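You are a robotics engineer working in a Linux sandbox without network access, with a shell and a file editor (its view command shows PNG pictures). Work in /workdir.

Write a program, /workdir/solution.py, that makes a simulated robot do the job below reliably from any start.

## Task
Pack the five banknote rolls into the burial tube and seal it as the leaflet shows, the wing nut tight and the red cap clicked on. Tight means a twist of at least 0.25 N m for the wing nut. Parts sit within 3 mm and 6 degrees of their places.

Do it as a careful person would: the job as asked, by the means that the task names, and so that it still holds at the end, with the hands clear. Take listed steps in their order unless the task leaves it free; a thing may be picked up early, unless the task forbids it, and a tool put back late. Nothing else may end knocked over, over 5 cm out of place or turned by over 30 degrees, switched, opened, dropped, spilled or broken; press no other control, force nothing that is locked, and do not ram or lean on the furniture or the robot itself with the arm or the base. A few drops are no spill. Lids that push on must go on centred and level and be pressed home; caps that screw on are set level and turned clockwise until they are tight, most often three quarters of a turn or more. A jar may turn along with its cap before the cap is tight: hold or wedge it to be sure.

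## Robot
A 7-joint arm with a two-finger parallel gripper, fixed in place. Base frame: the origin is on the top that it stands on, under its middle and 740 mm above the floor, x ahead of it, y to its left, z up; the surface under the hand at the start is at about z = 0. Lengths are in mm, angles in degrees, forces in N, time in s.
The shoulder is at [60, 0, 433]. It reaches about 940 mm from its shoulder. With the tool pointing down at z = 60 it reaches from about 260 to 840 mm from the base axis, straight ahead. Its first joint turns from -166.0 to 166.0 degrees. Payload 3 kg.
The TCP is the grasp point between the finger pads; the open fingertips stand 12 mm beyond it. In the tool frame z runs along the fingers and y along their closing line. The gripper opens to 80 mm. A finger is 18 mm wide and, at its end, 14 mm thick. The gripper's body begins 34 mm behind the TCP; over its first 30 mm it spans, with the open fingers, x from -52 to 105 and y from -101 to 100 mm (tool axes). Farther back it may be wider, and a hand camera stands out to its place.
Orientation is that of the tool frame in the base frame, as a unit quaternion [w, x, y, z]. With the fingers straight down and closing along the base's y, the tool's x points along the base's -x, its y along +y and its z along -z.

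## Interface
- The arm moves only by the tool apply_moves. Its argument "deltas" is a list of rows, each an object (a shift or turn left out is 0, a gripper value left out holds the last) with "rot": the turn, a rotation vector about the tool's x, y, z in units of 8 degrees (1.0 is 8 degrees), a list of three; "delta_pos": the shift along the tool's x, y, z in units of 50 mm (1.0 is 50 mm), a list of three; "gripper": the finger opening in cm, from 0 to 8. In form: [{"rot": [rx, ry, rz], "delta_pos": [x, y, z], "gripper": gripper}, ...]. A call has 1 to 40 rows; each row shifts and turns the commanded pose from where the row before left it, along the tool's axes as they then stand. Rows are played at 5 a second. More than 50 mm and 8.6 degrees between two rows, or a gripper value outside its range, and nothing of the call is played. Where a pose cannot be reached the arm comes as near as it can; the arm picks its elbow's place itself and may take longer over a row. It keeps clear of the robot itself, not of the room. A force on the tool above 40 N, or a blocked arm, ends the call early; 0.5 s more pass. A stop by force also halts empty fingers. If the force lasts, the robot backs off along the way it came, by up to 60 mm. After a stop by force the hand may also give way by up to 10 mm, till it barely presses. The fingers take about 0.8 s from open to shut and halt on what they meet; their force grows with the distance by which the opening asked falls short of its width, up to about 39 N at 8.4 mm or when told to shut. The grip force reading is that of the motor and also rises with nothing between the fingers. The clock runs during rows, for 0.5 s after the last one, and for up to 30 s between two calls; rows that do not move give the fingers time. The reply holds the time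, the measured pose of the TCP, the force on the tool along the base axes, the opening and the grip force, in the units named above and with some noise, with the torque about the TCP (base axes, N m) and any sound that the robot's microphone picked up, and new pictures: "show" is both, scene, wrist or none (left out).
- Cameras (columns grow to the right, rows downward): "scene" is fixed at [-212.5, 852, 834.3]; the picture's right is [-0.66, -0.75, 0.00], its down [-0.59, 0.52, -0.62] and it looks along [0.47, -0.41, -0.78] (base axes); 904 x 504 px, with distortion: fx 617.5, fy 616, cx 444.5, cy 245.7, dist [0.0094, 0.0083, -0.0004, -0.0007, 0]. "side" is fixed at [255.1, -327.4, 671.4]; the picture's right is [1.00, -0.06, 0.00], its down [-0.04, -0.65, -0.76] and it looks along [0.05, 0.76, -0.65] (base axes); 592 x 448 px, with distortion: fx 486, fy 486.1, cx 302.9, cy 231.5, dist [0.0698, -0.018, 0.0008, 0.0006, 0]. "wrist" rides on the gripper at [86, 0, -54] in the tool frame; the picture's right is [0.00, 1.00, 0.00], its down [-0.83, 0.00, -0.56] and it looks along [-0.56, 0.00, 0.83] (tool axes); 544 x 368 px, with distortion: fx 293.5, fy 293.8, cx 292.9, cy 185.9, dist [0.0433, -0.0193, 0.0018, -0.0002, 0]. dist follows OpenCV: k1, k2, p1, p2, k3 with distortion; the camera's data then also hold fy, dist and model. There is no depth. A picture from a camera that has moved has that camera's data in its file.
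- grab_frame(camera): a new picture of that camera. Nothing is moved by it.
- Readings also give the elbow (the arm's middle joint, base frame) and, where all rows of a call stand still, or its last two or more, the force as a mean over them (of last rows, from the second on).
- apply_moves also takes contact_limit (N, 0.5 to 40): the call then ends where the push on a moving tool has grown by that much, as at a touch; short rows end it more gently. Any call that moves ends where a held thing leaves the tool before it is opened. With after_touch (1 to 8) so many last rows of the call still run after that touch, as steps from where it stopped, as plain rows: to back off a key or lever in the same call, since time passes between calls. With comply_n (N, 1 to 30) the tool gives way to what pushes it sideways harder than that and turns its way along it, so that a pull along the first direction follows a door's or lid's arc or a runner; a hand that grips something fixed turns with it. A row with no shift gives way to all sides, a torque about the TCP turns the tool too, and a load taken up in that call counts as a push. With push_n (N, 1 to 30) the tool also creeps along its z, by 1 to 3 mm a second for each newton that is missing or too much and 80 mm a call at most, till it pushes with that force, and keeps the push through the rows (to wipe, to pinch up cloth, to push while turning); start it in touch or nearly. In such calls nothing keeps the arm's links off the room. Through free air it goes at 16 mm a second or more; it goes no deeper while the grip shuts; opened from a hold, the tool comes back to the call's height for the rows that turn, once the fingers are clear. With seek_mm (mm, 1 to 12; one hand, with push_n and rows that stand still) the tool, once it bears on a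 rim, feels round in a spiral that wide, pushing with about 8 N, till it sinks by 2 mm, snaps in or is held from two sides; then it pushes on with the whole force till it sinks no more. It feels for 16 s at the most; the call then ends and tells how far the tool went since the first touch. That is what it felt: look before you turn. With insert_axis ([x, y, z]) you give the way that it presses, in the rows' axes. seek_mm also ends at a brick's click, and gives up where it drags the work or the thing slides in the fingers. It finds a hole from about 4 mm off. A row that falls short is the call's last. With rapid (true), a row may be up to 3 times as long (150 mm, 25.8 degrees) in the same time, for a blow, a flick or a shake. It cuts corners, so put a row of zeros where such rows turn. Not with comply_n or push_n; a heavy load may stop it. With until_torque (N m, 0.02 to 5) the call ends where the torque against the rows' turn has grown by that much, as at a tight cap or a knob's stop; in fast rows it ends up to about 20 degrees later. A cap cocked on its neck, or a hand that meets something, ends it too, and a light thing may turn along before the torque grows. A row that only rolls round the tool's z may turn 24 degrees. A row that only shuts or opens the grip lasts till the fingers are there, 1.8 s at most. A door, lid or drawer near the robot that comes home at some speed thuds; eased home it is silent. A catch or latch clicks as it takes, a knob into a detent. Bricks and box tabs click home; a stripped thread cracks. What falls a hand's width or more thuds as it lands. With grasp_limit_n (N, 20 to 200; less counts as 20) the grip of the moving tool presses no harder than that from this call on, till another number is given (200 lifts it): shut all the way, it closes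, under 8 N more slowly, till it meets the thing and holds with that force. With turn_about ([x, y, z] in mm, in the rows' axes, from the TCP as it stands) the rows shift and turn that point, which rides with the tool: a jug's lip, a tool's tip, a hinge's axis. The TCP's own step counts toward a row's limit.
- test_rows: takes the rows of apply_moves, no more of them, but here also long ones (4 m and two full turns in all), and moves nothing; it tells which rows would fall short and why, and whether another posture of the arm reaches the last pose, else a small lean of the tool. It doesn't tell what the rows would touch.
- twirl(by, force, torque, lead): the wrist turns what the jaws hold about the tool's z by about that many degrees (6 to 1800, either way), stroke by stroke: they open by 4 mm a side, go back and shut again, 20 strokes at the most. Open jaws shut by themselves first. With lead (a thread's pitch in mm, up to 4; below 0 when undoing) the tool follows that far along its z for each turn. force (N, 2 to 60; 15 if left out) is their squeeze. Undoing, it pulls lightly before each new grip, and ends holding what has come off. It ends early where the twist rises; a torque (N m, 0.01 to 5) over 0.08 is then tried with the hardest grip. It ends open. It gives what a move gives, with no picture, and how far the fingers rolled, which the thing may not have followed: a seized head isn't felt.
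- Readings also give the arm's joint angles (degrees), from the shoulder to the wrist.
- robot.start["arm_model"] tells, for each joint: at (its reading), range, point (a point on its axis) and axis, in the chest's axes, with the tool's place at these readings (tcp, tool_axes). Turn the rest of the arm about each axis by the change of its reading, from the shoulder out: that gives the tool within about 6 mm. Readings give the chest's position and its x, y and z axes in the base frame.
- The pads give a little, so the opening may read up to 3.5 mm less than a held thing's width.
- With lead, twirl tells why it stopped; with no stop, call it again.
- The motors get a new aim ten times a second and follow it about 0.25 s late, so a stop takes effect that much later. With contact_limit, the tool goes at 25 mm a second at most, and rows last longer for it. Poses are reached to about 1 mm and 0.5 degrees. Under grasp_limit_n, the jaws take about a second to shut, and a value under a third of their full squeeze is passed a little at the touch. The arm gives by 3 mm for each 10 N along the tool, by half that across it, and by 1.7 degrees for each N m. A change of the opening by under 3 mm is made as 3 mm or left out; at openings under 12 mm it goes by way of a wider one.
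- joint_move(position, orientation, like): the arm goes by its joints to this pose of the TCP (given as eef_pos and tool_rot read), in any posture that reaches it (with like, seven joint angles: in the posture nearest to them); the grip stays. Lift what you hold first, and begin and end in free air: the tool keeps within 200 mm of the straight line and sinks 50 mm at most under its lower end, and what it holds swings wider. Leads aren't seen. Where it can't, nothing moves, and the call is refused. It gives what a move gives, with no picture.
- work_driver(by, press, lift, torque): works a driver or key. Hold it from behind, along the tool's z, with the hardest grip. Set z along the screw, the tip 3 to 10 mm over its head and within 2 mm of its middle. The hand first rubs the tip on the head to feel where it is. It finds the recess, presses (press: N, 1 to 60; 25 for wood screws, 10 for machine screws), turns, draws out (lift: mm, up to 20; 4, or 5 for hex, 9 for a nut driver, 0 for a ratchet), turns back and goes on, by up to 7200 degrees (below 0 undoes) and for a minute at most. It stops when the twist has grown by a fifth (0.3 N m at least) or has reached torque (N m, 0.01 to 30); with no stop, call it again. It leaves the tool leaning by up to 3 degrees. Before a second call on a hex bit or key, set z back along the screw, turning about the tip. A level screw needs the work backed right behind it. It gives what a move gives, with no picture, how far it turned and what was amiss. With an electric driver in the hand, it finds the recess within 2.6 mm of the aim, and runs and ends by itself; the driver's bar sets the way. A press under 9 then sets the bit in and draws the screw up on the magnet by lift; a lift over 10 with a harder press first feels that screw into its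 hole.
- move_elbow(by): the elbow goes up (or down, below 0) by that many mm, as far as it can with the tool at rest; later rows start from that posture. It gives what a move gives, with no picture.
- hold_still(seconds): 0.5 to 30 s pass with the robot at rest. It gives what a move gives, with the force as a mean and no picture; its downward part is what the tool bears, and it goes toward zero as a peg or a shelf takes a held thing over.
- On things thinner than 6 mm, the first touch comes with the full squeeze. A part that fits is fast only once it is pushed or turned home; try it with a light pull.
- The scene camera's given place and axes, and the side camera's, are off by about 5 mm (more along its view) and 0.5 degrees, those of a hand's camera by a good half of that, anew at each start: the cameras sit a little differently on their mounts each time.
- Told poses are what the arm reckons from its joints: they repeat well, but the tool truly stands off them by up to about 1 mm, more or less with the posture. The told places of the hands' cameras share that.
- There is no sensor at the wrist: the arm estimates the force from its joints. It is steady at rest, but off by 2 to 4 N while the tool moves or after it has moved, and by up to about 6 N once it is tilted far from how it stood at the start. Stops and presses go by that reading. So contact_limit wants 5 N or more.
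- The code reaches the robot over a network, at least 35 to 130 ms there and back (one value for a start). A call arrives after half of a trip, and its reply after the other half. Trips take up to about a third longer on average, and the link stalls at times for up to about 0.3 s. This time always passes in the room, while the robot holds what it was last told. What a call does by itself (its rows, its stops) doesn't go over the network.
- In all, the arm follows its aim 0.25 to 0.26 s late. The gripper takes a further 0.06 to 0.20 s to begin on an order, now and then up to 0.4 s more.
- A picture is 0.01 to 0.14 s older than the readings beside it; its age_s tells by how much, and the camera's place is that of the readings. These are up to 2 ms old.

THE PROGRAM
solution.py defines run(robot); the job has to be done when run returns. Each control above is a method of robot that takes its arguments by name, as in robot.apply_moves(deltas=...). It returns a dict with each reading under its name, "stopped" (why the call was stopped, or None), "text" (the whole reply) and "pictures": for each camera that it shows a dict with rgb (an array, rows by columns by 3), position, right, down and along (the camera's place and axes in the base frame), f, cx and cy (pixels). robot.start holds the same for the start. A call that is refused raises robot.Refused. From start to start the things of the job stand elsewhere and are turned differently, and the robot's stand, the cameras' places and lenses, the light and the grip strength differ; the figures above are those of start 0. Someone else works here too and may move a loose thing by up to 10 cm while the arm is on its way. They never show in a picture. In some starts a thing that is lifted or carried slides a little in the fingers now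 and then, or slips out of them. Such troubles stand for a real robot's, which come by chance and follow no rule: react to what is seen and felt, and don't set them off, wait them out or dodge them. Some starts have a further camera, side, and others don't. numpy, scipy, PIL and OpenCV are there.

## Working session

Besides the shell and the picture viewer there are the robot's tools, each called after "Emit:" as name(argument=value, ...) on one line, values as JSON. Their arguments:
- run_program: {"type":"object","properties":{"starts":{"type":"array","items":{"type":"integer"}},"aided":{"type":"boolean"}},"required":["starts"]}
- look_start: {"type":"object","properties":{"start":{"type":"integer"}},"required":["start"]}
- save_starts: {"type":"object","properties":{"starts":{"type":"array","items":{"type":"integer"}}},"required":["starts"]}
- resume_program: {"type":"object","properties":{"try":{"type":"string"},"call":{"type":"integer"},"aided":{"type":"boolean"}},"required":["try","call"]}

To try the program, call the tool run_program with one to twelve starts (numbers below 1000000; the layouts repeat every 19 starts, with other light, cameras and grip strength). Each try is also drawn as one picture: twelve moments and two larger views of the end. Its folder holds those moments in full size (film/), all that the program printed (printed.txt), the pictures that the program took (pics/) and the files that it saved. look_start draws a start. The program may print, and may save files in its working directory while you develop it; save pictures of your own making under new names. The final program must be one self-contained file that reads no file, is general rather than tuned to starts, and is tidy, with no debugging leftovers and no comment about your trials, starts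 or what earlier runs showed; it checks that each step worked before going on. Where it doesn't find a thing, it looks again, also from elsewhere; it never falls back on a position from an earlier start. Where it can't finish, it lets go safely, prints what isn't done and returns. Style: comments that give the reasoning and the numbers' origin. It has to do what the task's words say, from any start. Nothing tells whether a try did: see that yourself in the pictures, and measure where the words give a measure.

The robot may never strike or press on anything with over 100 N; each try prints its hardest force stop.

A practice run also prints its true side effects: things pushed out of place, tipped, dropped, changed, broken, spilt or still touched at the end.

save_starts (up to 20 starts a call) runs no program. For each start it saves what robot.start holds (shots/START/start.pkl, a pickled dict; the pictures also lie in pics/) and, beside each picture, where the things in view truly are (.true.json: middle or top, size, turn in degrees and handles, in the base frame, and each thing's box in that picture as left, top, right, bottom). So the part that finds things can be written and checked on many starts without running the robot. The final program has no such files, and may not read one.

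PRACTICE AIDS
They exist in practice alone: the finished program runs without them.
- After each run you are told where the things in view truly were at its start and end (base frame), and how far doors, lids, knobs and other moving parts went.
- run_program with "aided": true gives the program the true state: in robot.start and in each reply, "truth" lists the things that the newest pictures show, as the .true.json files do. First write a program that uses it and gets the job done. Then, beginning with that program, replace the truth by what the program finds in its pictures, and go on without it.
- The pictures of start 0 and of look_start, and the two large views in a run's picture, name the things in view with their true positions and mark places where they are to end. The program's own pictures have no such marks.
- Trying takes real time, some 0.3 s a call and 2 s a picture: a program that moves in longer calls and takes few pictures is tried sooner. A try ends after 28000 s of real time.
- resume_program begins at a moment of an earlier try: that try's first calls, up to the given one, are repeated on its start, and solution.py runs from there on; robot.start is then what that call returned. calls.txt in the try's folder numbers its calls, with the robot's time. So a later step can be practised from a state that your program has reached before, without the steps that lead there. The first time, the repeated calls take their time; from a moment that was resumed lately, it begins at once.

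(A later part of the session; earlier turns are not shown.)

```bash
cd /workdir && cat src/c_arm.py src/d_eye.py
```

```text
# ---------------------------------------------------------------------------------------------
# The robot's body. Lengths and ranges are those of robot.start["arm_model"] with all joints at 0;
# the joints turn about z and y by turns.

SHOULDER = np.array([60.0, 0.0, 433.0])
LINKS = np.array([[0, 0, 0], [0, 0, 0], [0, 0, 316], [82.5, 0, 0], [-82.5, 0, 384], [0, 0, 0],
                  [-88, 0, 207]], float)
RANGES = np.array([[-164, 164], [-99, 99], [-164, 164], [6, 174], [-164, 164], [-33, 179],
                   [-209, 119]], float)

# The stand: plate, column and camera mast. Then the arm's own foot.
STAND = Thing(Shape([box((-210, 153), (-130, 215), (66, 101)), Tube(95, 0, 70),
                     Tube(38, 100, 1500, at=(-160, 170))], 40), np.eye(4))
TRUNK = Thing(Shape([Tube(76, 100, 250, at=(60, 0)), box((-100, 60), (-95, 95), (100, 235)),
                     Tube(66, 250, 400, at=(60, 0))]), np.eye(4))

# Balls that cover the links: (joint, x, y, z, radius) in the frame behind that joint.
BALLS = np.array([
    (0, 0, -68, 0, 60), (0, 0, 0, 0, 62), (0, 0, 68, 0, 60), (0, 0, -35, -65, 60),
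    (1, 0, 35, 65, 60), (1, 0, 0, 135, 60), (2, 0, 0, -110, 60), (2, 25, 20, -55, 60),
    (3, 0, 58, 0, 56), (3, 0, 0, 0, 58), (3, 0, -58, 0, 56), (3, -50, -25, 50, 60),
    (4, 0, 0, -275, 60), (4, 0, 10, -220, 60), (4, 0, 48, -175, 48), (4, 0, 75, -130, 42),
    (4, 0, 85, -90, 42), (4, 0, 85, -48, 46), (4, 0, 80, 0, 53), (4, 0, 35, 0, 55),
    (5, 0, -8, 0, 53), (5, -45, 0, 0, 52), (5, -88, 0, -40, 49), (5, -88, 0, -5, 49),
    (5, -88, 0, 35, 48), (6, 0, 0, -135, 49), (6, 16, -62, -124, 29), (6, -16, -62, -124, 29),
    (6, 0, 62, -113, 16), (6, 0, 90, -113, 16),
    (6, 0, -72, -68, 42), (6, 0, 0, -68, 42), (6, 0, 72, -68, 42), (6, 92, 0, -66, 24),
    (6, -38, 0, -62, 26), (6, 0, 45, -10, 24), (6, 0, -45, -10, 24)], float)
UPPER_ARM, FOREARM, WRIST, HAND = slice(0, 8), slice(8, 17), slice(17, 30), slice(30, None)


def lattice(block, pitch):
    """Points all over a block of eight corners that are listed as by box()."""
    c = block.corners.reshape(2, 2, 2, 3)
    counts = [int(np.ceil(norm(np.diff(c, axis=k), axis=-1).max() / pitch)) + 1 for k in range(3)]
    weights = [np.c_[np.linspace(1, 0, n), np.linspace(0, 1, n)] for n in counts]
    outer = np.ones(counts, bool)
    outer[1:-1, 1:-1, 1:-1] = False
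    return np.einsum("ia,jb,kc,abcd->ijkd", *weights, c)[outer]


def fingers(opening):
    """Tip, slanting shank and root of both fingers, in the tool frame."""
    pieces = [((-9, 9), [(0, 12), (0, -3.5), (14, 12), (14, -3.5)]),
              ((-10, 10), [(6, -3.5), (15, -24), (15.5, -3.5), (31, -24)]),
              ((-10.5, 10.5), [(12, -24), (12, -34), (31, -24), (31, -34)])]
    return [Block([(x, side * (opening / 2 + out), z) for x in xs for out, z in outline])
            for side in (1, -1) for xs, outline in pieces]


# The palm, the box on its back, the camera and its stalk.
HAND_BODY = np.concatenate([lattice(block, 7.5) for block in (
    Block([(s * x, y, z) for s in (-1, 1) for y in (-101, 101) for x, z in ((19, -34), (27, -104))]),
    box((-52, -24), (-16, 16), (-82, -42)),
    prism([(73, -64), (99, -47), (86, -86), (112, -68)], (-14, 14)),
    prism([(24, -102), (24, -87), (84, -81), (78, -68)], (-6, 6)))])


@lru_cache(maxsize=None)
def finger_points(opening):
    return np.concatenate([lattice(block, 5.0) for block in fingers(opening)])


def hand_points(opening):
    return np.concatenate([HAND_BODY, finger_points(round(opening * 2) / 2)])


def frames(q):
    """The poses behind the seven joints, the last being the tool's; q may hold many postures."""
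    q = np.asarray(q, float)
    out = np.zeros(q.shape + (4, 4))
    place, R = SHOULDER, np.eye(3)
    for i in range(7):
        place, R = place + R @ LINKS[i], R @ spin(1 if i % 2 else 2, q[..., i])
        out[..., i, :3, :3], out[..., i, :3, 3], out[..., i, 3, 3] = R, place, 1
    return out


def headroom(q):
    """Degrees left to each joint. The elbow's lower end is the straight arm, at 27 degrees."""
    low = np.maximum(RANGES[:, 0], [-999, -999, -999, 27, -999, -999, -999])
    return np.minimum(q - low, RANGES[:, 1] - q)


def postures(T):
    """All postures that reach a tool pose, found in closed form for each angle of the last joint:
    that fixes the wrist's middle, whose distance gives the elbow, and so on inward."""
    q7 = np.arange(*RANGES[6], 1.5)
    F6 = T[:3, :3] @ spin(2, -q7)
    wrist = T[:3, 3] - F6 @ LINKS[6] - SHOULDER
    upper, lower = LINKS[2] + LINKS[3], LINKS[4]
    cosine = ((wrist ** 2).sum(1) - upper @ upper - lower @ lower) / (2 * norm(upper) * norm(lower))
    found = []
    with np.errstate(invalid="ignore"):
        q4 = np.degrees(np.arccos(cosine) + np.arccos(unit(upper) @ unit(lower)))
        in4, in6 = spin(1, -q4) @ upper + lower, np.einsum("nji,nj->ni", F6, wrist)
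        roll = np.degrees(np.arcsin(-in6[:, 1] / in4[:, 0]))
        for q5 in (roll, wrap(180 - roll)):
            q6 = np.arctan2(in4[:, 0] * np.cos(np.radians(q5)), in4[:, 2]) - np.arctan2(in6[:, 0], in6[:, 2])
            q6 = wrap(np.degrees(q6) - RANGES[5].mean()) + RANGES[5].mean()
            F3 = F6 @ spin(1, -q6) @ spin(2, -q5) @ spin(1, -q4)
            for s in (1, -1):
                shoulder = np.degrees([np.arctan2(s * F3[:, 1, 2], s * F3[:, 0, 2]), s * np.arccos(F3[:, 2, 2]),
                                       np.arctan2(s * F3[:, 2, 1], -s * F3[:, 2, 0])])
                found.append(np.c_[shoulder.T, q4, q5, q6, q7])
        found = np.concatenate(found)
        return found[(headroom(found) > 3).all(1)]


def follow(q, path):
    """The postures that rows along a path lead to: the arm takes the least joint motion."""
    trail = [q]
    scale = np.array([0.003] * 3 + [1.0] * 3)      # brings mm and radians to a like size
    for T in path:
        for _ in range(2):
            F = frames(q)
            axes = np.where((np.arange(7) % 2)[:, None], F[..., :3, 1], F[..., :3, 2])
            tool = F[:, 6]
            J = np.concatenate([np.cross(axes, tool[:, None, :3, 3] - F[..., :3, 3]), axes], -1) * scale
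            error = np.c_[T[:3, 3] - tool[:, :3, 3], np.cross(tool[:, :3, :3], T[:3, :3], axis=-2).sum(-1) / 2]
            weights = np.linalg.solve(np.swapaxes(J, 1, 2) @ J + 1e-5 * np.eye(6), (error * scale)[..., None])
            q = q + np.degrees(J @ weights)[..., 0]
        trail.append(q)
    return np.stack(trail, 1)


def arm_gap(q, things):
    """The least gap of the arm's links to the things and to the robot itself."""
    F = frames(q)[..., BALLS[:, 0].astype(int), :, :]
    P, r = np.einsum("...ij,...j->...i", F[..., :3, :3], BALLS[:, 1:4]) + F[..., :3, 3], BALLS[:, 4]
    links, outer = slice(4, HAND.start), slice(WRIST.start, None)
    least = np.minimum(gap(P[..., links, :], things, r[links]), gap(P[..., outer, :], [TRUNK], r[outer]))
    for a, b in ((UPPER_ARM, outer), (FOREARM, HAND)):
        apart = norm(P[..., a, None, :] - P[..., None, b, :], axis=-1) - r[a, None] - r[b]
        least = np.minimum(least, apart.min((-1, -2)))
    return least


def strain(q):
    """How awkward a posture is: joints near their ends, the elbow or wrist swung out."""
    return (0.25 * (np.clip(16 - headroom(q), 0, None) ** 2).sum(-1)
            + 0.25 * np.abs(q[..., 2]) + 0.15 * np.abs(q[..., 4]))


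def journey(a, b):
    """The effort of a joint move, in degrees; the last joint alone does little harm."""
    return norm((b - a) * [1, 1, 1, 1, 0.8, 0.8, 0.5], axis=-1)


ARM_MARGIN = 10.0       # the balls are generous, so the true gap is wider


def best_posture(path, things, near):
    """The cost and the postures along a path of tool poses, or None where the arm can't make it.
    The path begins at its tightest pose; rows retrace it the same way in both directions."""
    q = postures(path[0])
    if not len(q):
        return None
    q = q[np.argsort(strain(q) + 0.2 * journey(near, q))]
    _, first = np.unique((q / 14).round(), axis=0, return_index=True)
    steps = [T for A, B in zip(path, path[1:]) for T in between(A, B, 20, 10)]
    trails = follow(q[np.sort(first)[:40]], steps)
    arrives = norm(frames(trails[:, -1])[:, 6, :3, 3] - path[-1][:3, 3], axis=1) < 1
    trails = trails[arrives & (headroom(trails).min((1, 2)) > 3)]
    if not len(trails):
        return None
    clear = arm_gap(trails, things).min(1)
    cost = strain(trails).max(1) + 0.2 * journey(near, trails[:, -1]) + 2 * np.clip(25 - clear, 0, None)
    cost[clear < ARM_MARGIN] = np.inf
    best = cost.argmin()
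    return (cost[best], trails[best]) if np.isfinite(cost[best]) else None


def route(start, goal, things, points):
    """Postures to pass so that joint moves from start to goal keep the arm and the points (the
    hand and its load, in the tool frame) clear: straight, or by way of one or two postures out of
    a cloud that lies above the straight way."""
    def room(q):
        tool = put(frames(q)[..., 6, :, :], points)
        return np.minimum(gap(tool, things + [TRUNK]), arm_gap(q, things) + 12)

    margin = min(22.0, room(np.array([start, goal])).min() - 2)

    def free(a, b):
        way = np.linspace(a, b, int(np.abs(b - a).max() / 2.5) + 2)
        return all(room(part).min() >= margin for part in (way[::6], way))

    if free(start, goal):
        return [goal]
    cloud = np.concatenate([follow(q[None], between(T, raised(T, 280), 20, 10))[0, 2::3]
                            for q in np.linspace(start, goal, 5) for T in [frames(q)[6]]])
    random = np.random.default_rng(0)
    for spread in (0, 12, 25, 40):
        stops = np.repeat(cloud, 3, axis=0) + random.normal(0, spread, (3 * len(cloud), 7)) if spread else cloud
        stops = stops[(headroom(stops).min(1) > 4) & (room(stops) > margin)]
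        firsts, lasts = ([i for i, q in enumerate(stops) if free(end, q)] for end in (start, goal))

        def length(pair):       # each stop costs time too
            a, b = stops[list(pair)]
            return journey(start, a) + journey(a, b) + journey(b, goal) + 25 * (pair[0] != pair[1])

        for i, j in sorted(itertools.product(firsts, lasts), key=length)[:60]:
            if i == j or free(stops[i], stops[j]):
                return [stops[i], goal] if i == j else [stops[i], stops[j], goal]
    raise Trouble("no clear way for the arm")


def straight_legs(a, b):
    """A joint move in legs that joint_move takes as they are: it allows 200 mm of bulge and
    50 mm of sag."""
    P = frames(np.linspace(a, b, 15))[:, 6, :3, 3]
    bulge = norm(P - np.linspace(P[0], P[-1], 15), axis=1).max()
    if bulge < 150 and P[:, 2].min() > min(P[0, 2], P[-1, 2]) - 30:
        return [b]
    return straight_legs(a, (a + b) / 2) + straight_legs((a + b) / 2, b)


class Arm:
    """The robot's controls in the base frame. Rows count from the commanded pose, kept in aim."""

    def __init__(self, robot):
        self.robot = robot
        self.note(robot.start)
        self.aim = self.tool

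    def note(self, reply):
        w, x, y, z = reply["tool_rot"]
        self.reply, self.width = reply, reply["width"]
        self.tool = pose(Rotation.from_quat([x, y, z, w]).as_matrix(), reply["eef_pos"])
        self.q, self.force = np.array(reply["joint angles"]), np.array(reply["force"])
        return reply

    def astray(self):
        """Poses are reached to 1 mm and 0.5 degrees; more means a load or a lost aim."""
        return norm(self.tool[:3, 3] - self.aim[:3, 3]) > 1.6 or norm(twist(self.tool, self.aim)) > 0.9

    def move(self, *targets, speed=200.0, sweep=8.0, opening=None, rest=0, loaded=False, **options):
        """Straight lines through the targets at speed mm/s; a target may be a pair (pose, speed).
        Returns why the call was stopped, or None. Unless loaded, a lost aim is taken anew."""
        if not loaded and self.astray():
            self.aim = self.tool
        path = [self.aim]
        for target in targets:
            T, pace = target if isinstance(target, tuple) else (target, speed)
            path += between(path[-1], T, pace / 5, sweep)
        rows = [{"rot": (twist(A, B) / 8).round(6).tolist(), "delta_pos": (put(inv(A), B[:3, 3]) / 50).round(6).tolist()}
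                for A, B in zip(path, path[1:])] + [{} for _ in range(rest)]
        if opening is not None:
            rows[0]["gripper"] = float(np.clip(opening, 0, 80)) / 10
        show = options.pop("show", None)
        for first in range(0, len(rows), 40):
            extra = {"show": show} if show and first + 40 >= len(rows) else {}
            reply = self.note(self.robot.apply_moves(deltas=rows[first:first + 40], **options, **extra))
            if reply["stopped"]:
                self.aim = self.tool
                return reply["stopped"]
        self.aim = path[-1]
        return None

    def glide(self, *targets, **options):
        """A move through free air, which has to arrive."""
        stopped = self.move(*targets, **options)
        if stopped or norm(self.tool[:3, 3] - self.aim[:3, 3]) > 5:
            raise Trouble(f"the hand did not arrive ({stopped})")

    def grip(self, opening, **options):
        self.move(opening=opening, rest=1, loaded=True, **options)

    def travel(self, goal, things, points):
        """Go to a posture by the joints, round the things."""
        for stop in route(self.q, goal, things, points):
            for q in straight_legs(self.q, stop):
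                self.leg(q)

    def leg(self, q, halvings=3):
        """One joint move. A refused one is made in halves, and a refused short one by rows."""
        T = frames(q)[6]
        x, y, z, w = Rotation.from_matrix(T[:3, :3]).as_quat().tolist()
        try:
            self.note(self.robot.joint_move(position=T[:3, 3].tolist(), orientation=[w, x, y, z], like=q.tolist()))
        except self.robot.Refused:
            if not halvings:
                return self.glide(T)
            self.leg((self.q + q) / 2, halvings - 1)
            return self.leg(q, halvings - 1)
        self.aim = self.tool if self.reply["stopped"] else T
        if self.reply["stopped"]:
            raise Trouble(f"the arm was stopped on its way ({self.reply['stopped']})")


# ---------------------------------------------------------------------------------------------
# Pictures

def sample(image, uv, method=cv2.INTER_LINEAR):
    """An image's values at any array of pixel places."""
    flat = uv.reshape(-1, 2).astype(np.float32)
    rows = np.resize(flat, (len(flat) // 1024 + 1, 1024, 2))       # remap wants a 2-D map
    out = cv2.remap(image, rows, None, method, borderMode=cv2.BORDER_REPLICATE)
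    return out.reshape((-1,) + image.shape[2:])[:len(flat)].reshape(uv.shape[:-1] + image.shape[2:])


def blur(image, sigma):
    return cv2.GaussianBlur(image, (0, 0), sigma)


class View:
    """A picture with its camera. T is the camera's pose: the told one, corrected by mount."""

    def __init__(self, picture, mount=np.eye(4)):
        u, _, v = np.linalg.svd(np.array([picture[k] for k in ("right", "down", "along")], float).T)
        self.told = pose(u @ v, picture["position"])
        self.T = self.told @ mount
        self.focal = np.array([picture["f"], picture.get("fy", picture["f"])])
        self.centre = np.array([picture["cx"], picture["cy"]])
        self.dist = np.array(picture.get("dist", np.zeros(5)), float)
        self.rgb = np.asarray(picture["rgb"], np.float32)
        self.size = np.array(self.rgb.shape[1::-1])
        self.clear = np.pad(np.ones(self.size[::-1] - 6, np.uint8), 3)

    @property
    def eye(self):
        return self.T[:3, 3]

    def pixels(self, P):
        """Pixel places of points; those behind the camera land outside the picture."""
        C = (P - self.eye) @ self.T[:3, :3]
        depth = np.maximum(C[..., 2], 1e-3)
        x, y = C[..., 0] / depth, C[..., 1] / depth
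        k1, k2, p1, p2, k3 = self.dist
        r = np.minimum(x * x + y * y, 1.6)      # beyond the corners the lens formula folds back
        g = 1 + r * (k1 + r * (k2 + r * k3)) + 2 * np.clip(p1 * y + p2 * x, -0.1, 0.1)
        return np.stack([x * g + p2 * r, y * g + p1 * r], -1) * self.focal + self.centre

    def sees(self, uv, mask=None):
        u, v = np.moveaxis(np.clip(uv + 0.5, 0, self.size - 1).astype(int), -1, 0)
        return (self.clear if mask is None else mask)[v, u] > 0

    def ground(self, uv, z):
        """Where the rays of pixels meet the level z; far away if they don't."""
        if not len(uv):
            return np.zeros((0, 3))
        flat = cv2.undistortPoints(((uv - self.centre) / self.focal).reshape(-1, 1, 2), np.eye(3), self.dist)[:, 0]
        rays = np.c_[flat, np.ones(len(flat))] @ self.T[:3, :3].T
        return self.eye + rays * ((z - self.eye[2]) / np.minimum(rays[:, 2:], -1e-3))

    def without(self, bodies, margin):
        """The mask of clear pixels, less the outlines of these sets of points and a margin."""
        mask = self.clear.copy()
        for points in bodies:
            points = points[(points - self.eye) @ self.T[:3, 2] > 5]
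            if len(points):
                hull = cv2.convexHull(self.pixels(points).clip(-3000, 3000).round().astype(np.int32))
                cv2.fillConvexPoly(mask, hull, 0)
                cv2.polylines(mask, [hull], True, 0, 2 * margin)
        return mask

    @cached_property
    def smooth(self):
        """The picture with its grain eased, scaled so that steps count alike in light and shade."""
        return blur(self.rgb, 0.7) / np.sqrt(blur(self.rgb.mean(2), 12) + 10)[..., None]

    @cached_property
    def slopes(self):
        """Each pixel's edge as a complex number: its strength, in units of the grain, and twice the
        angle of its normal, so that light-on-dark and dark-on-light are the same."""
        g = cv2.Sobel(self.smooth, -1, 1, 0) + 1j * cv2.Sobel(self.smooth, -1, 0, 1)
        doubled = (g * g).sum(2)
        strength = np.sqrt(np.abs(doubled)) + 1e-6
        return doubled / strength / max(np.median(strength), 0.5)

    @cached_property
    def grain(self):
        return max(np.median(norm(self.smooth[:, 1:] - self.smooth[:, :-1], axis=2)), 0.1)

    def field(self, sigma):
        """The edges levelled to 0..1 against their neighbourhood and spread by sigma pixels."""
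        strength = np.abs(self.slopes).astype(np.float32)
        level = self.slopes / (np.maximum(cv2.dilate(strength, np.ones((3, 3))), strength) + 3)
        return blur(np.dstack([level.real, level.imag]).astype(np.float32), sigma) * max(1, 0.9 * sigma)

    @cached_property
    def fields(self):
        return {"fine": self.field(0.4), "coarse": self.field(1.6)}

    @cached_property
    def edgels(self):
        """The pixels on the crests of edges, and the edges' directions there."""
        strength = np.abs(self.slopes).astype(np.float32)
        v, u = np.nonzero((strength > 4) & (self.clear > 0))
        uv, half = np.c_[u, v].astype(float), np.angle(self.slopes[v, u]) / 2
        normal = np.c_[np.cos(half), np.sin(half)]
        crest = strength[v, u] >= np.maximum(sample(strength, uv + normal), sample(strength, uv - normal))
        return uv[crest], normal[crest] @ [[0, 1], [-1, 0]]

    @cached_property
    def tints(self):
        """Masks of the kit's colours, from log(red / green) and log(blue / green) after the
        picture's own greys are set to 0. The bounds lie halfway from grey to each colour."""
        log = np.log(blur(self.rgb, 0.9) + 4)
        a, b = log[..., 0] - log[..., 1], log[..., 2] - log[..., 1]
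        grey = np.hypot(a + 0.05, b + 0.15) < 0.17      # the room's light is a little yellow
        if grey.mean() > 0.03:
            a, b = a - np.median(a[grey]), b - np.median(b[grey])
        lit = self.rgb.max(2) > 25
        red = (a > 0.5) & (b > -0.35 * a)
        masks = {"green": (blur(a, 1.2) < -0.13) & (b < 0), "blue": (a < -0.1) & (b > 0.18),
                 "orange": (a > 0.16) & (b < 0.03) & ~red, "red": red}
        return {name: (mask & lit).astype(np.float32) for name, mask in masks.items()}

    def likeness(self, P, T, grade):
        """How well the picture's edges run along model edges: about 0 by chance, up to 1."""
        uv = self.pixels(P)
        d = unit(self.pixels(P + T * 0.2) - uv)
        edge = sample(self.fields[grade], uv)
        seen = self.sees(uv)
        return seen * (edge[..., 0] * (d[..., 1] ** 2 - d[..., 0] ** 2) - 2 * edge[..., 1] * d[..., 0] * d[..., 1]), seen

    def outline(self, thing, others):
        """The thing's edge points and tangents that this picture can show, and their share of all."""
        P, T = thing.shape.outline(put(inv(thing.T), self.eye))
        P, T = put(thing.T, P), T @ thing.T[:3, :3].T
        keep = self.sees(self.pixels(P))
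        keep[keep] = ~hidden(P[keep], self.eye, others)
        return P[keep], T[keep], keep.mean()

    def sightings(self, thing, others, reach):
        """For the thing's edge points: the point, how many pixels its image moves across the edge
        for each mm along the base axes, and how far off (up to reach) the picture's edge is."""
        P, T, _ = self.outline(thing, others)
        uv, side = self.pixels(P), unit(np.cross(P - self.eye, T))
        along = unit(self.pixels(P + T * 0.1) - uv)
        across = along @ [[0, 1], [-1, 0]]
        gain = side * ((self.pixels(P + side * 0.1) - uv) * across).sum(1, keepdims=True) / 0.1
        s = np.arange(-reach - 1, reach + 1.01, 0.5)
        line = uv[:, None] + across[:, None] * s[:, None]
        profile = sum(sample(self.smooth, line + k * along[:, None], cv2.INTER_CUBIC) for k in (-1.3, 0, 1.3)) / 3
        step = norm(profile[:, 2:] - profile[:, :-2], axis=2)
        before, here, after, s = step[:, :-2], step[:, 1:-1], step[:, 2:], s[2:-2]
        merit = here * (here >= before) * (here >= after) * np.exp(-0.85 * (s / reach) ** 2)
        best = np.arange(len(P)), merit.argmax(1)
        before, here, after = before[best], here[best], after[best]
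        offset = s[best[1]] + 0.25 * (before - after) / np.minimum(before - 2 * here + after, -1e-6)
        found = (merit[best] > 0) & (here > 1.6 * self.grain)
        return P[found], gain[found], offset[found]


def motion(x, centre):
    """A small shift and turn (six numbers) about a centre."""
    return shift(x[:3]) @ about(centre, turn(x[3:]))


def levers(P, gain, centre):
    """Pixels of offset for each of the six numbers of a motion about the centre."""
    return np.c_[gain, np.radians(np.cross(P - centre, gain))]


def robust_step(J, offsets, reach, so_far):
    """The step that best explains the offsets, in units of each unknown's expected size. Stray
    edges are weighted down; errors of neighbouring points are alike, so each counts as 0.7 px."""
    step = np.zeros(J.shape[1])
    for _ in range(4):
        weights = 2 / (1 + ((offsets - J @ step) / (reach / 4)) ** 2)
        step = np.linalg.solve(J.T @ (J * weights[:, None]) + np.eye(len(step)), J.T @ (weights * offsets) - so_far)
    return step


def correction(things, views, others, slack, reaches=(5, 3.5, 2.5, 2, 1.5), axes=np.eye(3)):
    """The motion that brings things, moved as one, onto their edges in the views. slack is how
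    far the first of them may be off: three shifts and three turns, along the given axes."""
    basis, total, moved = np.kron(np.eye(2), axes) * slack, np.zeros(6), np.eye(4)
    for reach in reaches:
        now = [thing.moved(moved) for thing in things]
        P, gain, offsets = joined(view.sightings(thing, others + [t for t in now if t is not thing], reach)
                                  for view in views for thing in now)
        step = robust_step(levers(P, gain, now[0].middle) @ basis, offsets, reach, total)
        total += step
        moved = motion(basis @ step, now[0].middle) @ moved
    return moved


def fit(thing, *arguments, **options):
    return thing.moved(correction([thing], *arguments, **options))


def evidence(thing, views, others):
    """The mean likeness of the thing's visible edges, and how many whole sights that rests on."""
    total = sights = 0.0
    for view in views:
        P, T, share = view.outline(thing, others)
        if len(P):
            total, sights = total + share * view.likeness(P, T, "fine")[0].mean(), sights + share
    return total / (sights + 0.1), sights
```

```bash
cd /workdir && cat src/e_find.py src/f_bench.py
```

```text
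# ---------------------------------------------------------------------------------------------
# Finding things in pictures

def level_grid(xs, ys, z=0.0):
    return np.stack(np.broadcast_arrays(xs[None], ys[:, None], z), -1).astype(float)


def rough_board(views):
    """The board's pose to about a centimetre: the rectangle of its size that holds most of the
    green seen on the table, and has least green round it."""
    steps = np.arange(-1100, 1101, 8.0)
    grid = level_grid(steps, steps, BOARD_TOP)
    green = np.max([sample(v.tints["green"], uv) * v.sees(uv) for v in views for uv in [v.pixels(grid)]], axis=0)
    green[norm(grid, axis=2) > 1050] = 0
    window, found = level_grid(*[np.arange(-400, 401, 8.0)] * 2), []
    for yaw in range(-90, 90, 3):
        outside = (np.abs((window @ spin(2, yaw))[..., :2]) - BOARD_HALF + 6).max(2)
        kernel = np.clip(-outside / 8, -1, 1) * (outside < 40)
        kernel += 0.3 * np.clip(-outside / 150, 0, 1)       # of equals, take the centred one
        fitness = cv2.filter2D(green, -1, kernel, borderType=cv2.BORDER_CONSTANT)
        found.append((fitness.max(), yaw, grid.reshape(-1, 3)[fitness.argmax()] * [1, 1, 0]))
    fitness, yaw, place = max(found, key=lambda f: f[0])
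    if fitness < 250:       # under a tenth of the board
        return None
    outward = spin(2, yaw)[:, 0] @ (place - SHOULDER) > 0
    return pose(spin(2, yaw if outward else yaw + 180), place)


def best_motion(thing, motions, views, others, grade="coarse"):
    """Of many small motions, the one that lays the thing's outline best on the views' edges (and
    its body on its colour). Returns the merit and the moved thing."""
    merit = np.zeros(len(motions))
    for view in views:
        P, T, share = view.outline(thing, others)
        if len(P):
            every = max(1, len(P) // 70)
            P, T = put(motions, P[::every]), T[::every] @ np.swapaxes(motions[:, :3, :3], 1, 2)
            merit += share * view.likeness(P, T, grade)[0].mean(1)
            if thing.shape.tint:
                uv = view.pixels(0.8 * P + 0.2 * put(motions, thing.middle[None]))
                merit += share * sample(view.tints[thing.shape.tint], uv).mean(1)
    return merit.max(), thing.moved(motions[merit.argmax()])


def slides(T, xs, ys, yaws=(0,)):
    """Motions in the plane of pose T."""
    return T @ np.array([pose(spin(2, a), (x, y, 0)) for a in yaws for x in xs for y in ys]) @ inv(T)


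def shakes(centre, slack, axes=np.eye(3)):
    """Motions about a centre that fill a cloud of the given size; the first is none at all."""
    x = np.random.default_rng(1).normal(size=(400, 6)) * slack * np.linspace(0, 1, 400)[:, None] ** 0.3
    x, motions = x @ np.kron(np.eye(2), axes).T, np.tile(np.eye(4), (len(x), 1, 1))
    motions[:, :3, :3], motions[:, :3, 3] = Rotation.from_rotvec(x[:, 3:], degrees=True).as_matrix(), x[:, :3]
    return about(centre, motions)


def calibrate(views, board, others):
    """The true mount of the hand camera and the pose of the board, fitted together to the board's
    fixed edges in views from different sides. Returns both and the edges' median miss in pixels."""
    # What is told is off by about 3 mm and 0.3 degrees for the camera, and the arm adds its own
    # error of under a millimetre to each view. The board lies flat on the table.
    slack = np.r_[[3, 3, 3, 0.4, 0.4, 0.4], [20, 20, 0.5, 0.05, 0.05, 3], [0.3, 0.3, 0.3, 0.03, 0.03, 0.03] * len(views)]
    total = np.zeros(len(slack))
    for reach in (7, 5, 4, 3, 2.5, 2, 1.5, 1.5):
        x = (total * slack).reshape(-1, 6)
        mount, place = motion(x[0], 0 * Z), motion(x[1], board[:3, 3]) @ board
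        marks = [Thing(BOARD, place), Thing(FITTINGS, place), Thing(FOOT, place @ shift(FOOT_PLACE))]
        rows = []
        for k, view in enumerate(views):
            view.T = view.told @ mount @ motion(x[2 + k], 0 * Z)
            P, gain, offsets = joined(view.sightings(m, others + [o for o in marks if o is not m], reach) for m in marks)
            J = np.zeros((len(P), len(slack) // 6, 6))
            J[:, 0] = J[:, 2 + k] = -levers(P, gain, view.eye) @ np.kron(np.eye(2), view.T[:3, :3])
            J[:, 1] = levers(P, gain, place[:3, 3])
            rows.append((J.reshape(len(P), -1) * slack, offsets))
        J, offsets = joined(rows)
        total += robust_step(J, offsets, reach, total)
    for view in views:
        view.T = view.told @ mount
    return mount, place, np.median(np.abs(offsets))


def tipped(tilt, toward=90):
    """The turn that tips z by so many degrees toward a heading."""
    return spin(2, toward) @ spin(1, tilt) @ spin(2, -toward)


def turned(attitudes, step, period=360):
    return [spin(2, yaw) @ R for R in attitudes for yaw in range(0, period, step)]


# The ways each part can rest: flat, propped on the board's edge (up to about 30 degrees), on its
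# side, and for the nut also on its wing tips and the rim of its hub.
UPRIGHT, LYING = [np.eye(3)], {"roll": 90, "cap": 90, "nut": 126}
ATTITUDES = {"carrier": turned(UPRIGHT, 8, 72), "roll": UPRIGHT + turned([tipped(90)], 10, 180),
             "washer": UPRIGHT + turned([tipped(25)], 45), "cap": UPRIGHT + turned([tipped(90)], 15),
             "nut": turned(UPRIGHT + [tipped(27, toward) for toward in range(0, 360, 45)], 12, 180)
             + turned([tipped(90), tipped(LYING["nut"])], 12)}

# Circles (height, radius) on the tops of the grey parts.
CIRCLES = {"ring": [(6, 58), (6, 52)], "pipe": [(110, 55), (110, 52)], "lid": [(16, 58), (31.5, 20.5)],
           "carrier": [(4, 50.5), (48, 8)], "washer": [(9, 15), (9, 4.4)]}


class Region:
    """The part of the table that a search covers, in cells of 2 mm: a rectangle round pose T."""
    CELL = 2.0

    def __init__(self, T, half_x, half_y):
        self.T, self.half = T, np.array([half_x, half_y])
        self.grid = put(T, level_grid(*(np.arange(-h, h, self.CELL) for h in self.half)))

    def count(self, P, weights, spread):
        """The weights summed near each cell."""
        cells = ((put(inv(self.T), P)[:, :2] + self.half) / self.CELL).round().astype(int)
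        inside = ((cells >= 0) & (cells < self.grid.shape[1::-1])).all(1)
        sums = np.zeros(self.grid.shape[:2])
        np.add.at(sums, (cells[inside, 1], cells[inside, 0]), weights[inside])
        return blur(sums, spread / self.CELL)

    def peaks(self, merit, count):
        top = (merit == cv2.dilate(merit, np.ones((9, 9)))) & (merit > max(0.15 * merit.max(), 1e-6))
        return self.grid[top][np.argsort(-merit[top])[:count]]


def clues(shape, views, masks, region, levels):
    """Places worth a closer search: patches of the part's colour, middles of its circles, or for
    the nut, spots where edges of many directions meet. masks leave out what is known already."""
    if shape.tint:
        places = []
        for height, spread in ((12, 14), (55, 8)) if shape.name == "roll" else ((8, shape.radius / 2),):
            colour = sights = 0.5
            for view, mask in zip(views, masks):
                uv = view.pixels(region.grid + Z * (height + np.mean(levels)))
                seen = view.sees(uv, mask)
                colour, sights = colour + seen * sample(view.tints[shape.tint], uv), sights + seen
            merit = blur((colour - 0.5) / sights, spread / region.CELL)
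            places += list(region.peaks(merit * (merit > 0.1), 5))
        return places
    merits = []
    for level in levels:
        merit = 0
        for (view, mask), (height, radius) in itertools.product(zip(views, masks), CIRCLES.get(shape.name, [(10, 0)])):
            uv, along = (a[view.sees(view.edgels[0], mask)] for a in view.edgels)
            P = view.ground(uv, level + height)
            step = view.ground(uv + along, level + height) - P
            length, out = np.minimum(norm(step, axis=1), 3), np.cross(Z, unit(step))
            if radius:
                merit += sum(region.count(P + side * radius * out, length / radius ** 0.5, 2.5) for side in (1, -1))
            else:
                doubled = (out[:, 0] + 1j * out[:, 1]) ** 2
                merit += region.count(P, length, 7) - np.hypot(*(region.count(P, length * part, 7)
                                                                 for part in (doubled.real, doubled.imag)))
        merits.append(merit)
    return list(region.peaks(np.max(merits, axis=0), 6))


def colouring(thing, views, others):
    """The share of the thing's body that shows its colour."""
    inside = thing.middle + 0.7 * (thing.skin - thing.middle)
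    shown = [sample(view.tints[thing.shape.tint], uv)[view.sees(uv) & ~hidden(inside, view.eye, others, 1.5)]
             for view in views for uv in [view.pixels(inside)]]
    return sum(s.sum() for s in shown) / (sum(len(s) for s in shown) + 1)


def merit_of(thing, views, others):
    """How surely the views show the thing there: its edges, and its colour if it has one."""
    return evidence(thing, views, others)[0] * (colouring(thing, views, others) ** 2 if thing.shape.tint else 1)


def pose_near(shape, place, level, views, others):
    """The best fit of a shape that rests at about this place, whichever way up, and its merit."""
    steps = np.arange(-12, 13, 3) if shape.name in ("roll", "nut") else np.arange(-6, 7, 2)
    motions, matches, fits = slides(np.eye(4), steps, steps), [], []
    views = [view for view in views if view.sees(view.pixels(place + Z * level))] or views
    for R in ATTITUDES.get(shape.name, UPRIGHT):
        T = pose(R, (place - R @ shape.middle) * [1, 1, 0] + Z * (level - (shape.skin @ R[2]).min()))
        matches.append(best_motion(Thing(shape, T), motions, views, others))
    for _, thing in sorted(matches, key=lambda m: -m[0])[:6 if shape.name == "nut" else 3]:
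        if shape.name in SMALL:     # edges of small parts lie close together and would mislead the fit
            for size in (1.5, 1, 0.5):
                thing = best_motion(thing, shakes(thing.middle, size * np.array([1, 1, 1, 4, 4, 4])), views, others, "fine")[1]
            fits.append(fit(thing, views, others, [3, 3, 3, 8, 8, 8], (1.5, 1.5)))
        else:
            fits.append(fit(thing, views, others, [6, 6, 3, 4, 4, 15], (5, 3.5, 2.5, 1.5)))
    return max(((merit_of(thing, views, others), thing) for thing in fits), key=lambda f: f[0])



def flipped(thing):
    return Thing(thing.shape, thing.T @ about(thing.shape.middle, turn(X * 180)))


def underside_mark(thing, view, others):
    """How clearly a picture shows the mark of the underside where the thing's pose puts it: the
    cap's hole, which is under half as bright as its side, or the big dark figure that standing
    rolls have 11 to 21 mm above their foot."""
    eye = put(inv(thing.T), view.eye)
    toward = unit(eye * [1, 1, 0])
    if thing.name == "cap":
        facing, P = -unit(eye)[2], put(thing.T, np.outer([0, 1.5, 3, 7.4], toward) + np.outer([0, 0, 0, 10], Z))
        if facing < 0.25 or not view.sees(view.pixels(P)).all() or hidden(P, view.eye, others).any():
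            return 0.0
        red = sample(view.rgb[..., 0], view.pixels(P))
        return facing * (0.45 - red[:3].min() / (red[3] + 1))
    P = put(thing.T, (spin(2, np.arange(-66, 67, 4)) @ toward * 12)[:, None] + np.outer(np.arange(5, 61), Z))
    uv = view.pixels(P)
    seen = (view.sees(uv) & ~hidden(P.reshape(-1, 3), view.eye, others).reshape(P.shape[:2])).all(1)
    shade = np.log(sample(view.rgb[..., 1], uv) + 4)[seen]
    return np.clip(np.median(shade, axis=1, keepdims=True) - shade[:, 7:16] - 0.1, 0, 0.3).sum() / 100


def right_way_up(thing, views, others):
    """A cap or lying roll with its underside where the pictures show it, and how clear that is."""
    marks = [sum(underside_mark(t, view, others) for view in views) for t in (thing, flipped(thing))]
    return thing if marks[0] >= marks[1] else flipped(thing), abs(marks[0] - marks[1])


def pose_in_hand(thing, view, tool, pad):
    """How a held thing sits in the fingers, and the merit of that. It mostly sits as it was taken,
    but it can sink between the pads and swivel about them: that has to fit clearly better."""
    axes, slack = tool[:3, :3], np.array([1.5, 0.5, 1.5, 0.7, 1.5, 0.7])
    sunk = np.array([shift(-Z * depth) @ about(pad, turn(axes[:, 1] * angle))
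                     for depth in range(-2, 16) for angle in range(-15, 16, 3)])
    fits = [fit(thing, [view], [], slack / 2, (3, 2, 1.5), axes)]
    for start in [thing] + [best_motion(thing, motions, [view], [], grade)[1] for motions, grade in (
            (sunk, "coarse"), (sunk, "fine"), (shakes(pad, 3 * slack, axes), "coarse"))]:
        fits.append(fit(start, [view], [], 2 * slack, (5, 3, 2, 1.5), axes))
        for size in (1, 0.4):
            start = best_motion(start, shakes(pad, size * slack, axes), [view], [], "fine")[1]
        fits.append(fit(start, [view], [], slack, (2, 1.5), axes))
    merits = [evidence(t, [view], [])[0] * max(0.8, 1 - 0.03 * norm(t.skin - thing.skin, axis=1).mean()) for t in fits]
    return fits[np.argmax(merits)], max(merits)

# ---------------------------------------------------------------------------------------------
# The bench: what is where, and the looks that keep this up to date

# Joint moves keep above this layer, so they clear even things that were moved unseen: with the
# route's margin it is as high as the pipe, the tallest loose thing.
LOW_LAYER = Thing(Shape([box((-1500, 1500), (-1500, 1500), (-300, 102))], 500), np.eye(4))
TRAVEL_HEIGHT = 135.0

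# The parts, easiest to find first, so that each masks its edges for the harder ones.
KIT = ["pipe", "lid", "carrier", "ring", "puck"] + ["roll"] * 5 + ["cap", "washer", "nut"]

# The least merit of a find: between that of true finds (0.4 to 0.7, less for the nut and the thin
# ring) and that of the best chance match.
SURE = {"lid": 0.36, "washer": 0.32, "pipe": 0.33, "carrier": 0.3, "ring": 0.27, "nut": 0.27}


def sure(name):
    return SURE.get(name, 0.2)


class Bench:
    def __init__(self, robot):
        self.robot, self.arm = robot, Arm(robot)
        self.mount = np.eye(4)
        self.camera = inv(self.arm.tool) @ View(robot.start["pictures"]["wrist"]).told
        self.loose, self.built = [], []
        self.held = self.hold = None        # the thing in the hand, posed in the tool frame, and how

    def lay_out(self, board):
        self.board, self.table = Thing(BOARD, board), Thing(TABLE, np.eye(4))
        self.frame, self.fittings, self.walls = (Thing(s, board) for s in (FRAME, FITTINGS, WALLS))
        self.foot = Thing(FOOT, board @ shift(FOOT_PLACE))
        self.leaflet = Thing(LEAFLET, board @ shift(LEAFLET_PLACE))
        self.heading = heading_of(board[:, 0])

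    def things(self, *but):
        every = [self.table, self.board, self.frame, self.fittings, self.walls, self.foot, self.leaflet, STAND]
        return [t for t in every + self.built + self.loose if not any(t is b for b in but)]

    def screens(self, *but):
        """What may hide a part from the camera."""
        load = [self.held.moved(self.arm.tool)] if self.held else []
        return self.things(self.table, self.board, self.frame, self.walls, *but) + load

    def level(self, place):
        return BOARD_TOP if (np.abs(put(inv(self.board.T), place)[:2]) < BOARD_HALF).all() else 0.0

    def body(self):
        """Points all over the hand and its load, in the tool frame."""
        return np.concatenate([hand_points(self.arm.width)[::3]] + ([self.held.skin] if self.held else []))

    def replace(self, old, new):
        self.loose = [t for t in self.loose if t is not old] + [new]
        return new

    # -- Looking

    def travel(self, q):
        self.arm.travel(q, self.things() + [LOW_LAYER], self.body())

    def look(self, **options):
        """A picture from the hand at rest, without the fingers."""
        self.arm.move(rest=1, loaded=True, show="wrist", **options)
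        view = View(self.arm.reply["pictures"]["wrist"], self.mount)
        view.clear = view.without([put(self.arm.tool, block.corners) for block in fingers(self.arm.width)], 2)
        return view

    def look_at(self, target, distance, facing=None, period=360, lean=34, care=0.8):
        """A picture from that far off a point, heading near facing and leaning near lean (34 looks
        straight down) as far as the arm can. care is the cost of a degree of heading."""
        things, points, options = self.things() + [LOW_LAYER], self.body(), []
        for heading, slant in itertools.product(range(0, 360, 15), (0, 12, 24, 40)):
            T = stance(heading, lean - slant)
            eye = T @ self.camera
            T = shift(target - eye[:3, 2] * distance - eye[:3, 3]) @ T
            T = raised(T, max(0, TRAVEL_HEIGHT - put(T, points)[:, 2].min()))
            cost = slant + (0 if facing is None else care * abs(wrap(heading - facing, period)))
            cost += 60 * hidden(target[None] + 10 * Z, put(T, self.camera[:3, 3]), [STAND, TRUNK, self.leaflet])[0]
            options.append((cost + 0.05 * norm(twist(self.arm.tool, T)), T))
        best = (np.inf, None)
        for cost, T in sorted(options, key=lambda o: o[0]):
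            if cost < best[0] and gap(put(T, points), things + [TRUNK]) > 25:
                found = best_posture([T], things, self.arm.q)
                if found and cost + found[0] < best[0]:
                    best = cost + found[0], found[1][-1]
        if best[1] is None:
            raise Trouble("no place to look from")
        self.travel(best[1])
        return self.look()

    def sweep(self, x=0.0, facing=0.0):
        """Pictures from above all along the board, each overlapping half of the last."""
        ys = np.linspace(-380, 380, 5) * (-1 if put(inv(self.board.T), self.arm.tool[:3, 3])[1] > 0 else 1)
        views = []
        for y in ys:
            try:
                views.append(self.look_at(put(self.board.T, [x, y, 0]), 420, self.heading + facing, 180))
            except Trouble as trouble:
                print(f"One place was not looked at: {trouble}.")
        return views

    def survey(self):
        """Find the board, calibrate the hand camera on it, and find the leaflet and the parts."""
        views = [View(picture) for picture in self.robot.start["pictures"].values()]
        for bearing in (0, -50, 50, -100, 100, None):
            board = rough_board(views)
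            if board is not None:
                break
            if bearing is None:
                raise Trouble("the green board is nowhere to be seen")
            self.lay_out(shift([5000, 0, 0]))       # nothing is known: only the stand is in the way
            views.append(self.look_at(SHOULDER * [1, 1, 0] + spin(2, bearing) @ X * 380, 520))
        for _ in range(3):
            self.lay_out(board)
            views = self.sweep()
            board = rough_board(views)
            if board is None:
                break
            steps = np.arange(-21, 22, 3)
            board = best_motion(Thing(BOARD, board), slides(board, steps, steps, np.arange(-3, 3.1, 0.75)), views, [])[1].T
            self.lay_out(board)
            self.find_leaflet(views)
            # Views from three sides tell the camera's own offset from the board's.
            views += [self.look_at(self.foot.middle - 40 * Z, 290, self.heading + side, lean=22) for side in (-90, 0, 90)]
            self.mount, board, miss = calibrate(views, board, [STAND])
            self.lay_out(board)
            if miss < 0.5 and evidence(self.frame, views, [])[0] > 0.3:
                self.find_leaflet(views)
                self.foot = fit(self.foot, views[-3:], [], [0.6, 0.6, 0, 0, 0, 0], (2, 1.5))
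                self.stock(views)
                return
        raise Trouble("the board and the foot could not be made out")

    def find_leaflet(self, views):
        motions = slides(self.leaflet.T, range(-12, 40, 4), range(-110, 111, 4), range(-8, 9, 2))
        self.leaflet = fit(best_motion(self.leaflet, motions, views, [])[1], views, [], [5, 5, 0, 0, 0, 2])

    # -- Finding

    def search(self, name, views, near=None, but=()):
        """Candidates (merit, thing) for a part that is not among the known ones, best first."""
        shape, others = SHAPES[name], self.screens(*but)
        region = Region(self.board.T, 340, 560) if near is None else Region(shift(near * [1, 1, 0]), 150, 150)
        bodies = [t.skin for t in others if t is not self.fittings and t is not STAND]
        if name in ("nut", "washer"):
            bodies += [put(self.board.T, joined(s.creases(20))[0]) for s in FITTINGS.solids + FRAME.solids]
        masks, found = [view.without(bodies, 3) for view in views], []
        for place in clues(shape, views, masks, region, (14, 6) if name == "ring" else (8, 0)):
            if np.abs(put(inv(self.board.T), place)[1]) < 570 and gap(place[None] + 20 * Z, [self.walls]) > 0:
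                merit, thing = pose_near(shape, place, self.level(place) + 3 * (name == "ring"), views, others)
                solid = [t for t in others if t is not self.fittings or name in ("nut", "washer")]
                if gap(thing.middle[None], solid) > 5 and gap(thing.skin, solid) > -4:
                    found.append(self.settled(merit, thing, views, others))
        return sorted(found, key=lambda f: -f[0])

    def settled(self, merit, thing, views, others):
        """A find that is nearly flat, made to rest on the table, the board or the rails if it fits
        about as well there: that is surer than the pictures' idea of its height and tilt."""
        tilt, up = tilt_of(thing.T), thing.T[:3, 2]
        rest = 90 * round(tilt / 90)
        if abs(tilt - rest) > (14 if thing.name in ("cap", "roll") else 9):
            return merit, thing
        flat = thing.moved(about(thing.middle, swing(up, unit(up * [1, 1, 0]) if rest == 90 else Z * np.sign(up[2]))))
        ray = thing.middle - min((view.eye for view in views), key=lambda eye: norm(eye - thing.middle))
        rests = []
        for level in (0, BOARD_TOP) + (RAIL_TOP,) * (thing.name == "ring"):
            rested = flat.moved(shift(ray / ray[2] * (level - flat.skin[:, 2].min())))
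            rested = fit(rested, views, others, [2, 2, 0, 0, 0, 4], (3, 2, 1.5))
            off_board = (np.abs(put(inv(self.board.T), rested.middle)[:2]) - BOARD_HALF).max()
            borne = {0: True, BOARD_TOP: off_board < 3, RAIL_TOP: gap(rested.skin, [self.fittings]) < 1}[level]
            if borne and gap(rested.skin, [self.board, self.fittings]) > -2:
                rests.append((merit_of(rested, views, others), rested))
        return max([(0.75 * merit, (merit, thing))] + [(r[0], r) for r in rests], key=lambda r: r[0])[1]

    def stock(self, views):
        """Take stock of all loose parts anew."""
        self.loose, wanted = [], list(KIT)
        for thing in self.built:
            wanted.remove(thing.name)
        for name in dict.fromkeys(wanted):
            count = wanted.count(name)
            for _ in range(min(count, 3)):
                for merit, thing in self.search(name, views) if count else ():
                    # The small parts are only guesses for now; they get a close look in their turn.
                    least = sure(name) * (0.5 if name in SMALL else 1)
                    if count and merit > least and gap(thing.skin, self.loose) > -4 and gap(thing.middle[None], self.loose) > 5:
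                        self.loose.append(Thing(thing.shape, thing.T, name in SMALL or tilt_of(thing.T) > 5))
                        count -= 1

    def review(self, view, *but):
        """Someone may have moved a thing: look nearby for those that this picture should show
        and does not."""
        for thing in [t for t in self.loose if t not in but]:
            others = self.screens(thing)
            if evidence(thing, [view], others)[1] > 0.75 and merit_of(thing, [view], others) < 0.5 * sure(thing.name):
                merit, found = (self.search(thing.name, [view], thing.middle, [thing]) or [(0, None)])[0]
                if merit > sure(thing.name):
                    self.replace(thing, Thing(found.shape, found.T, doubt=True))
```

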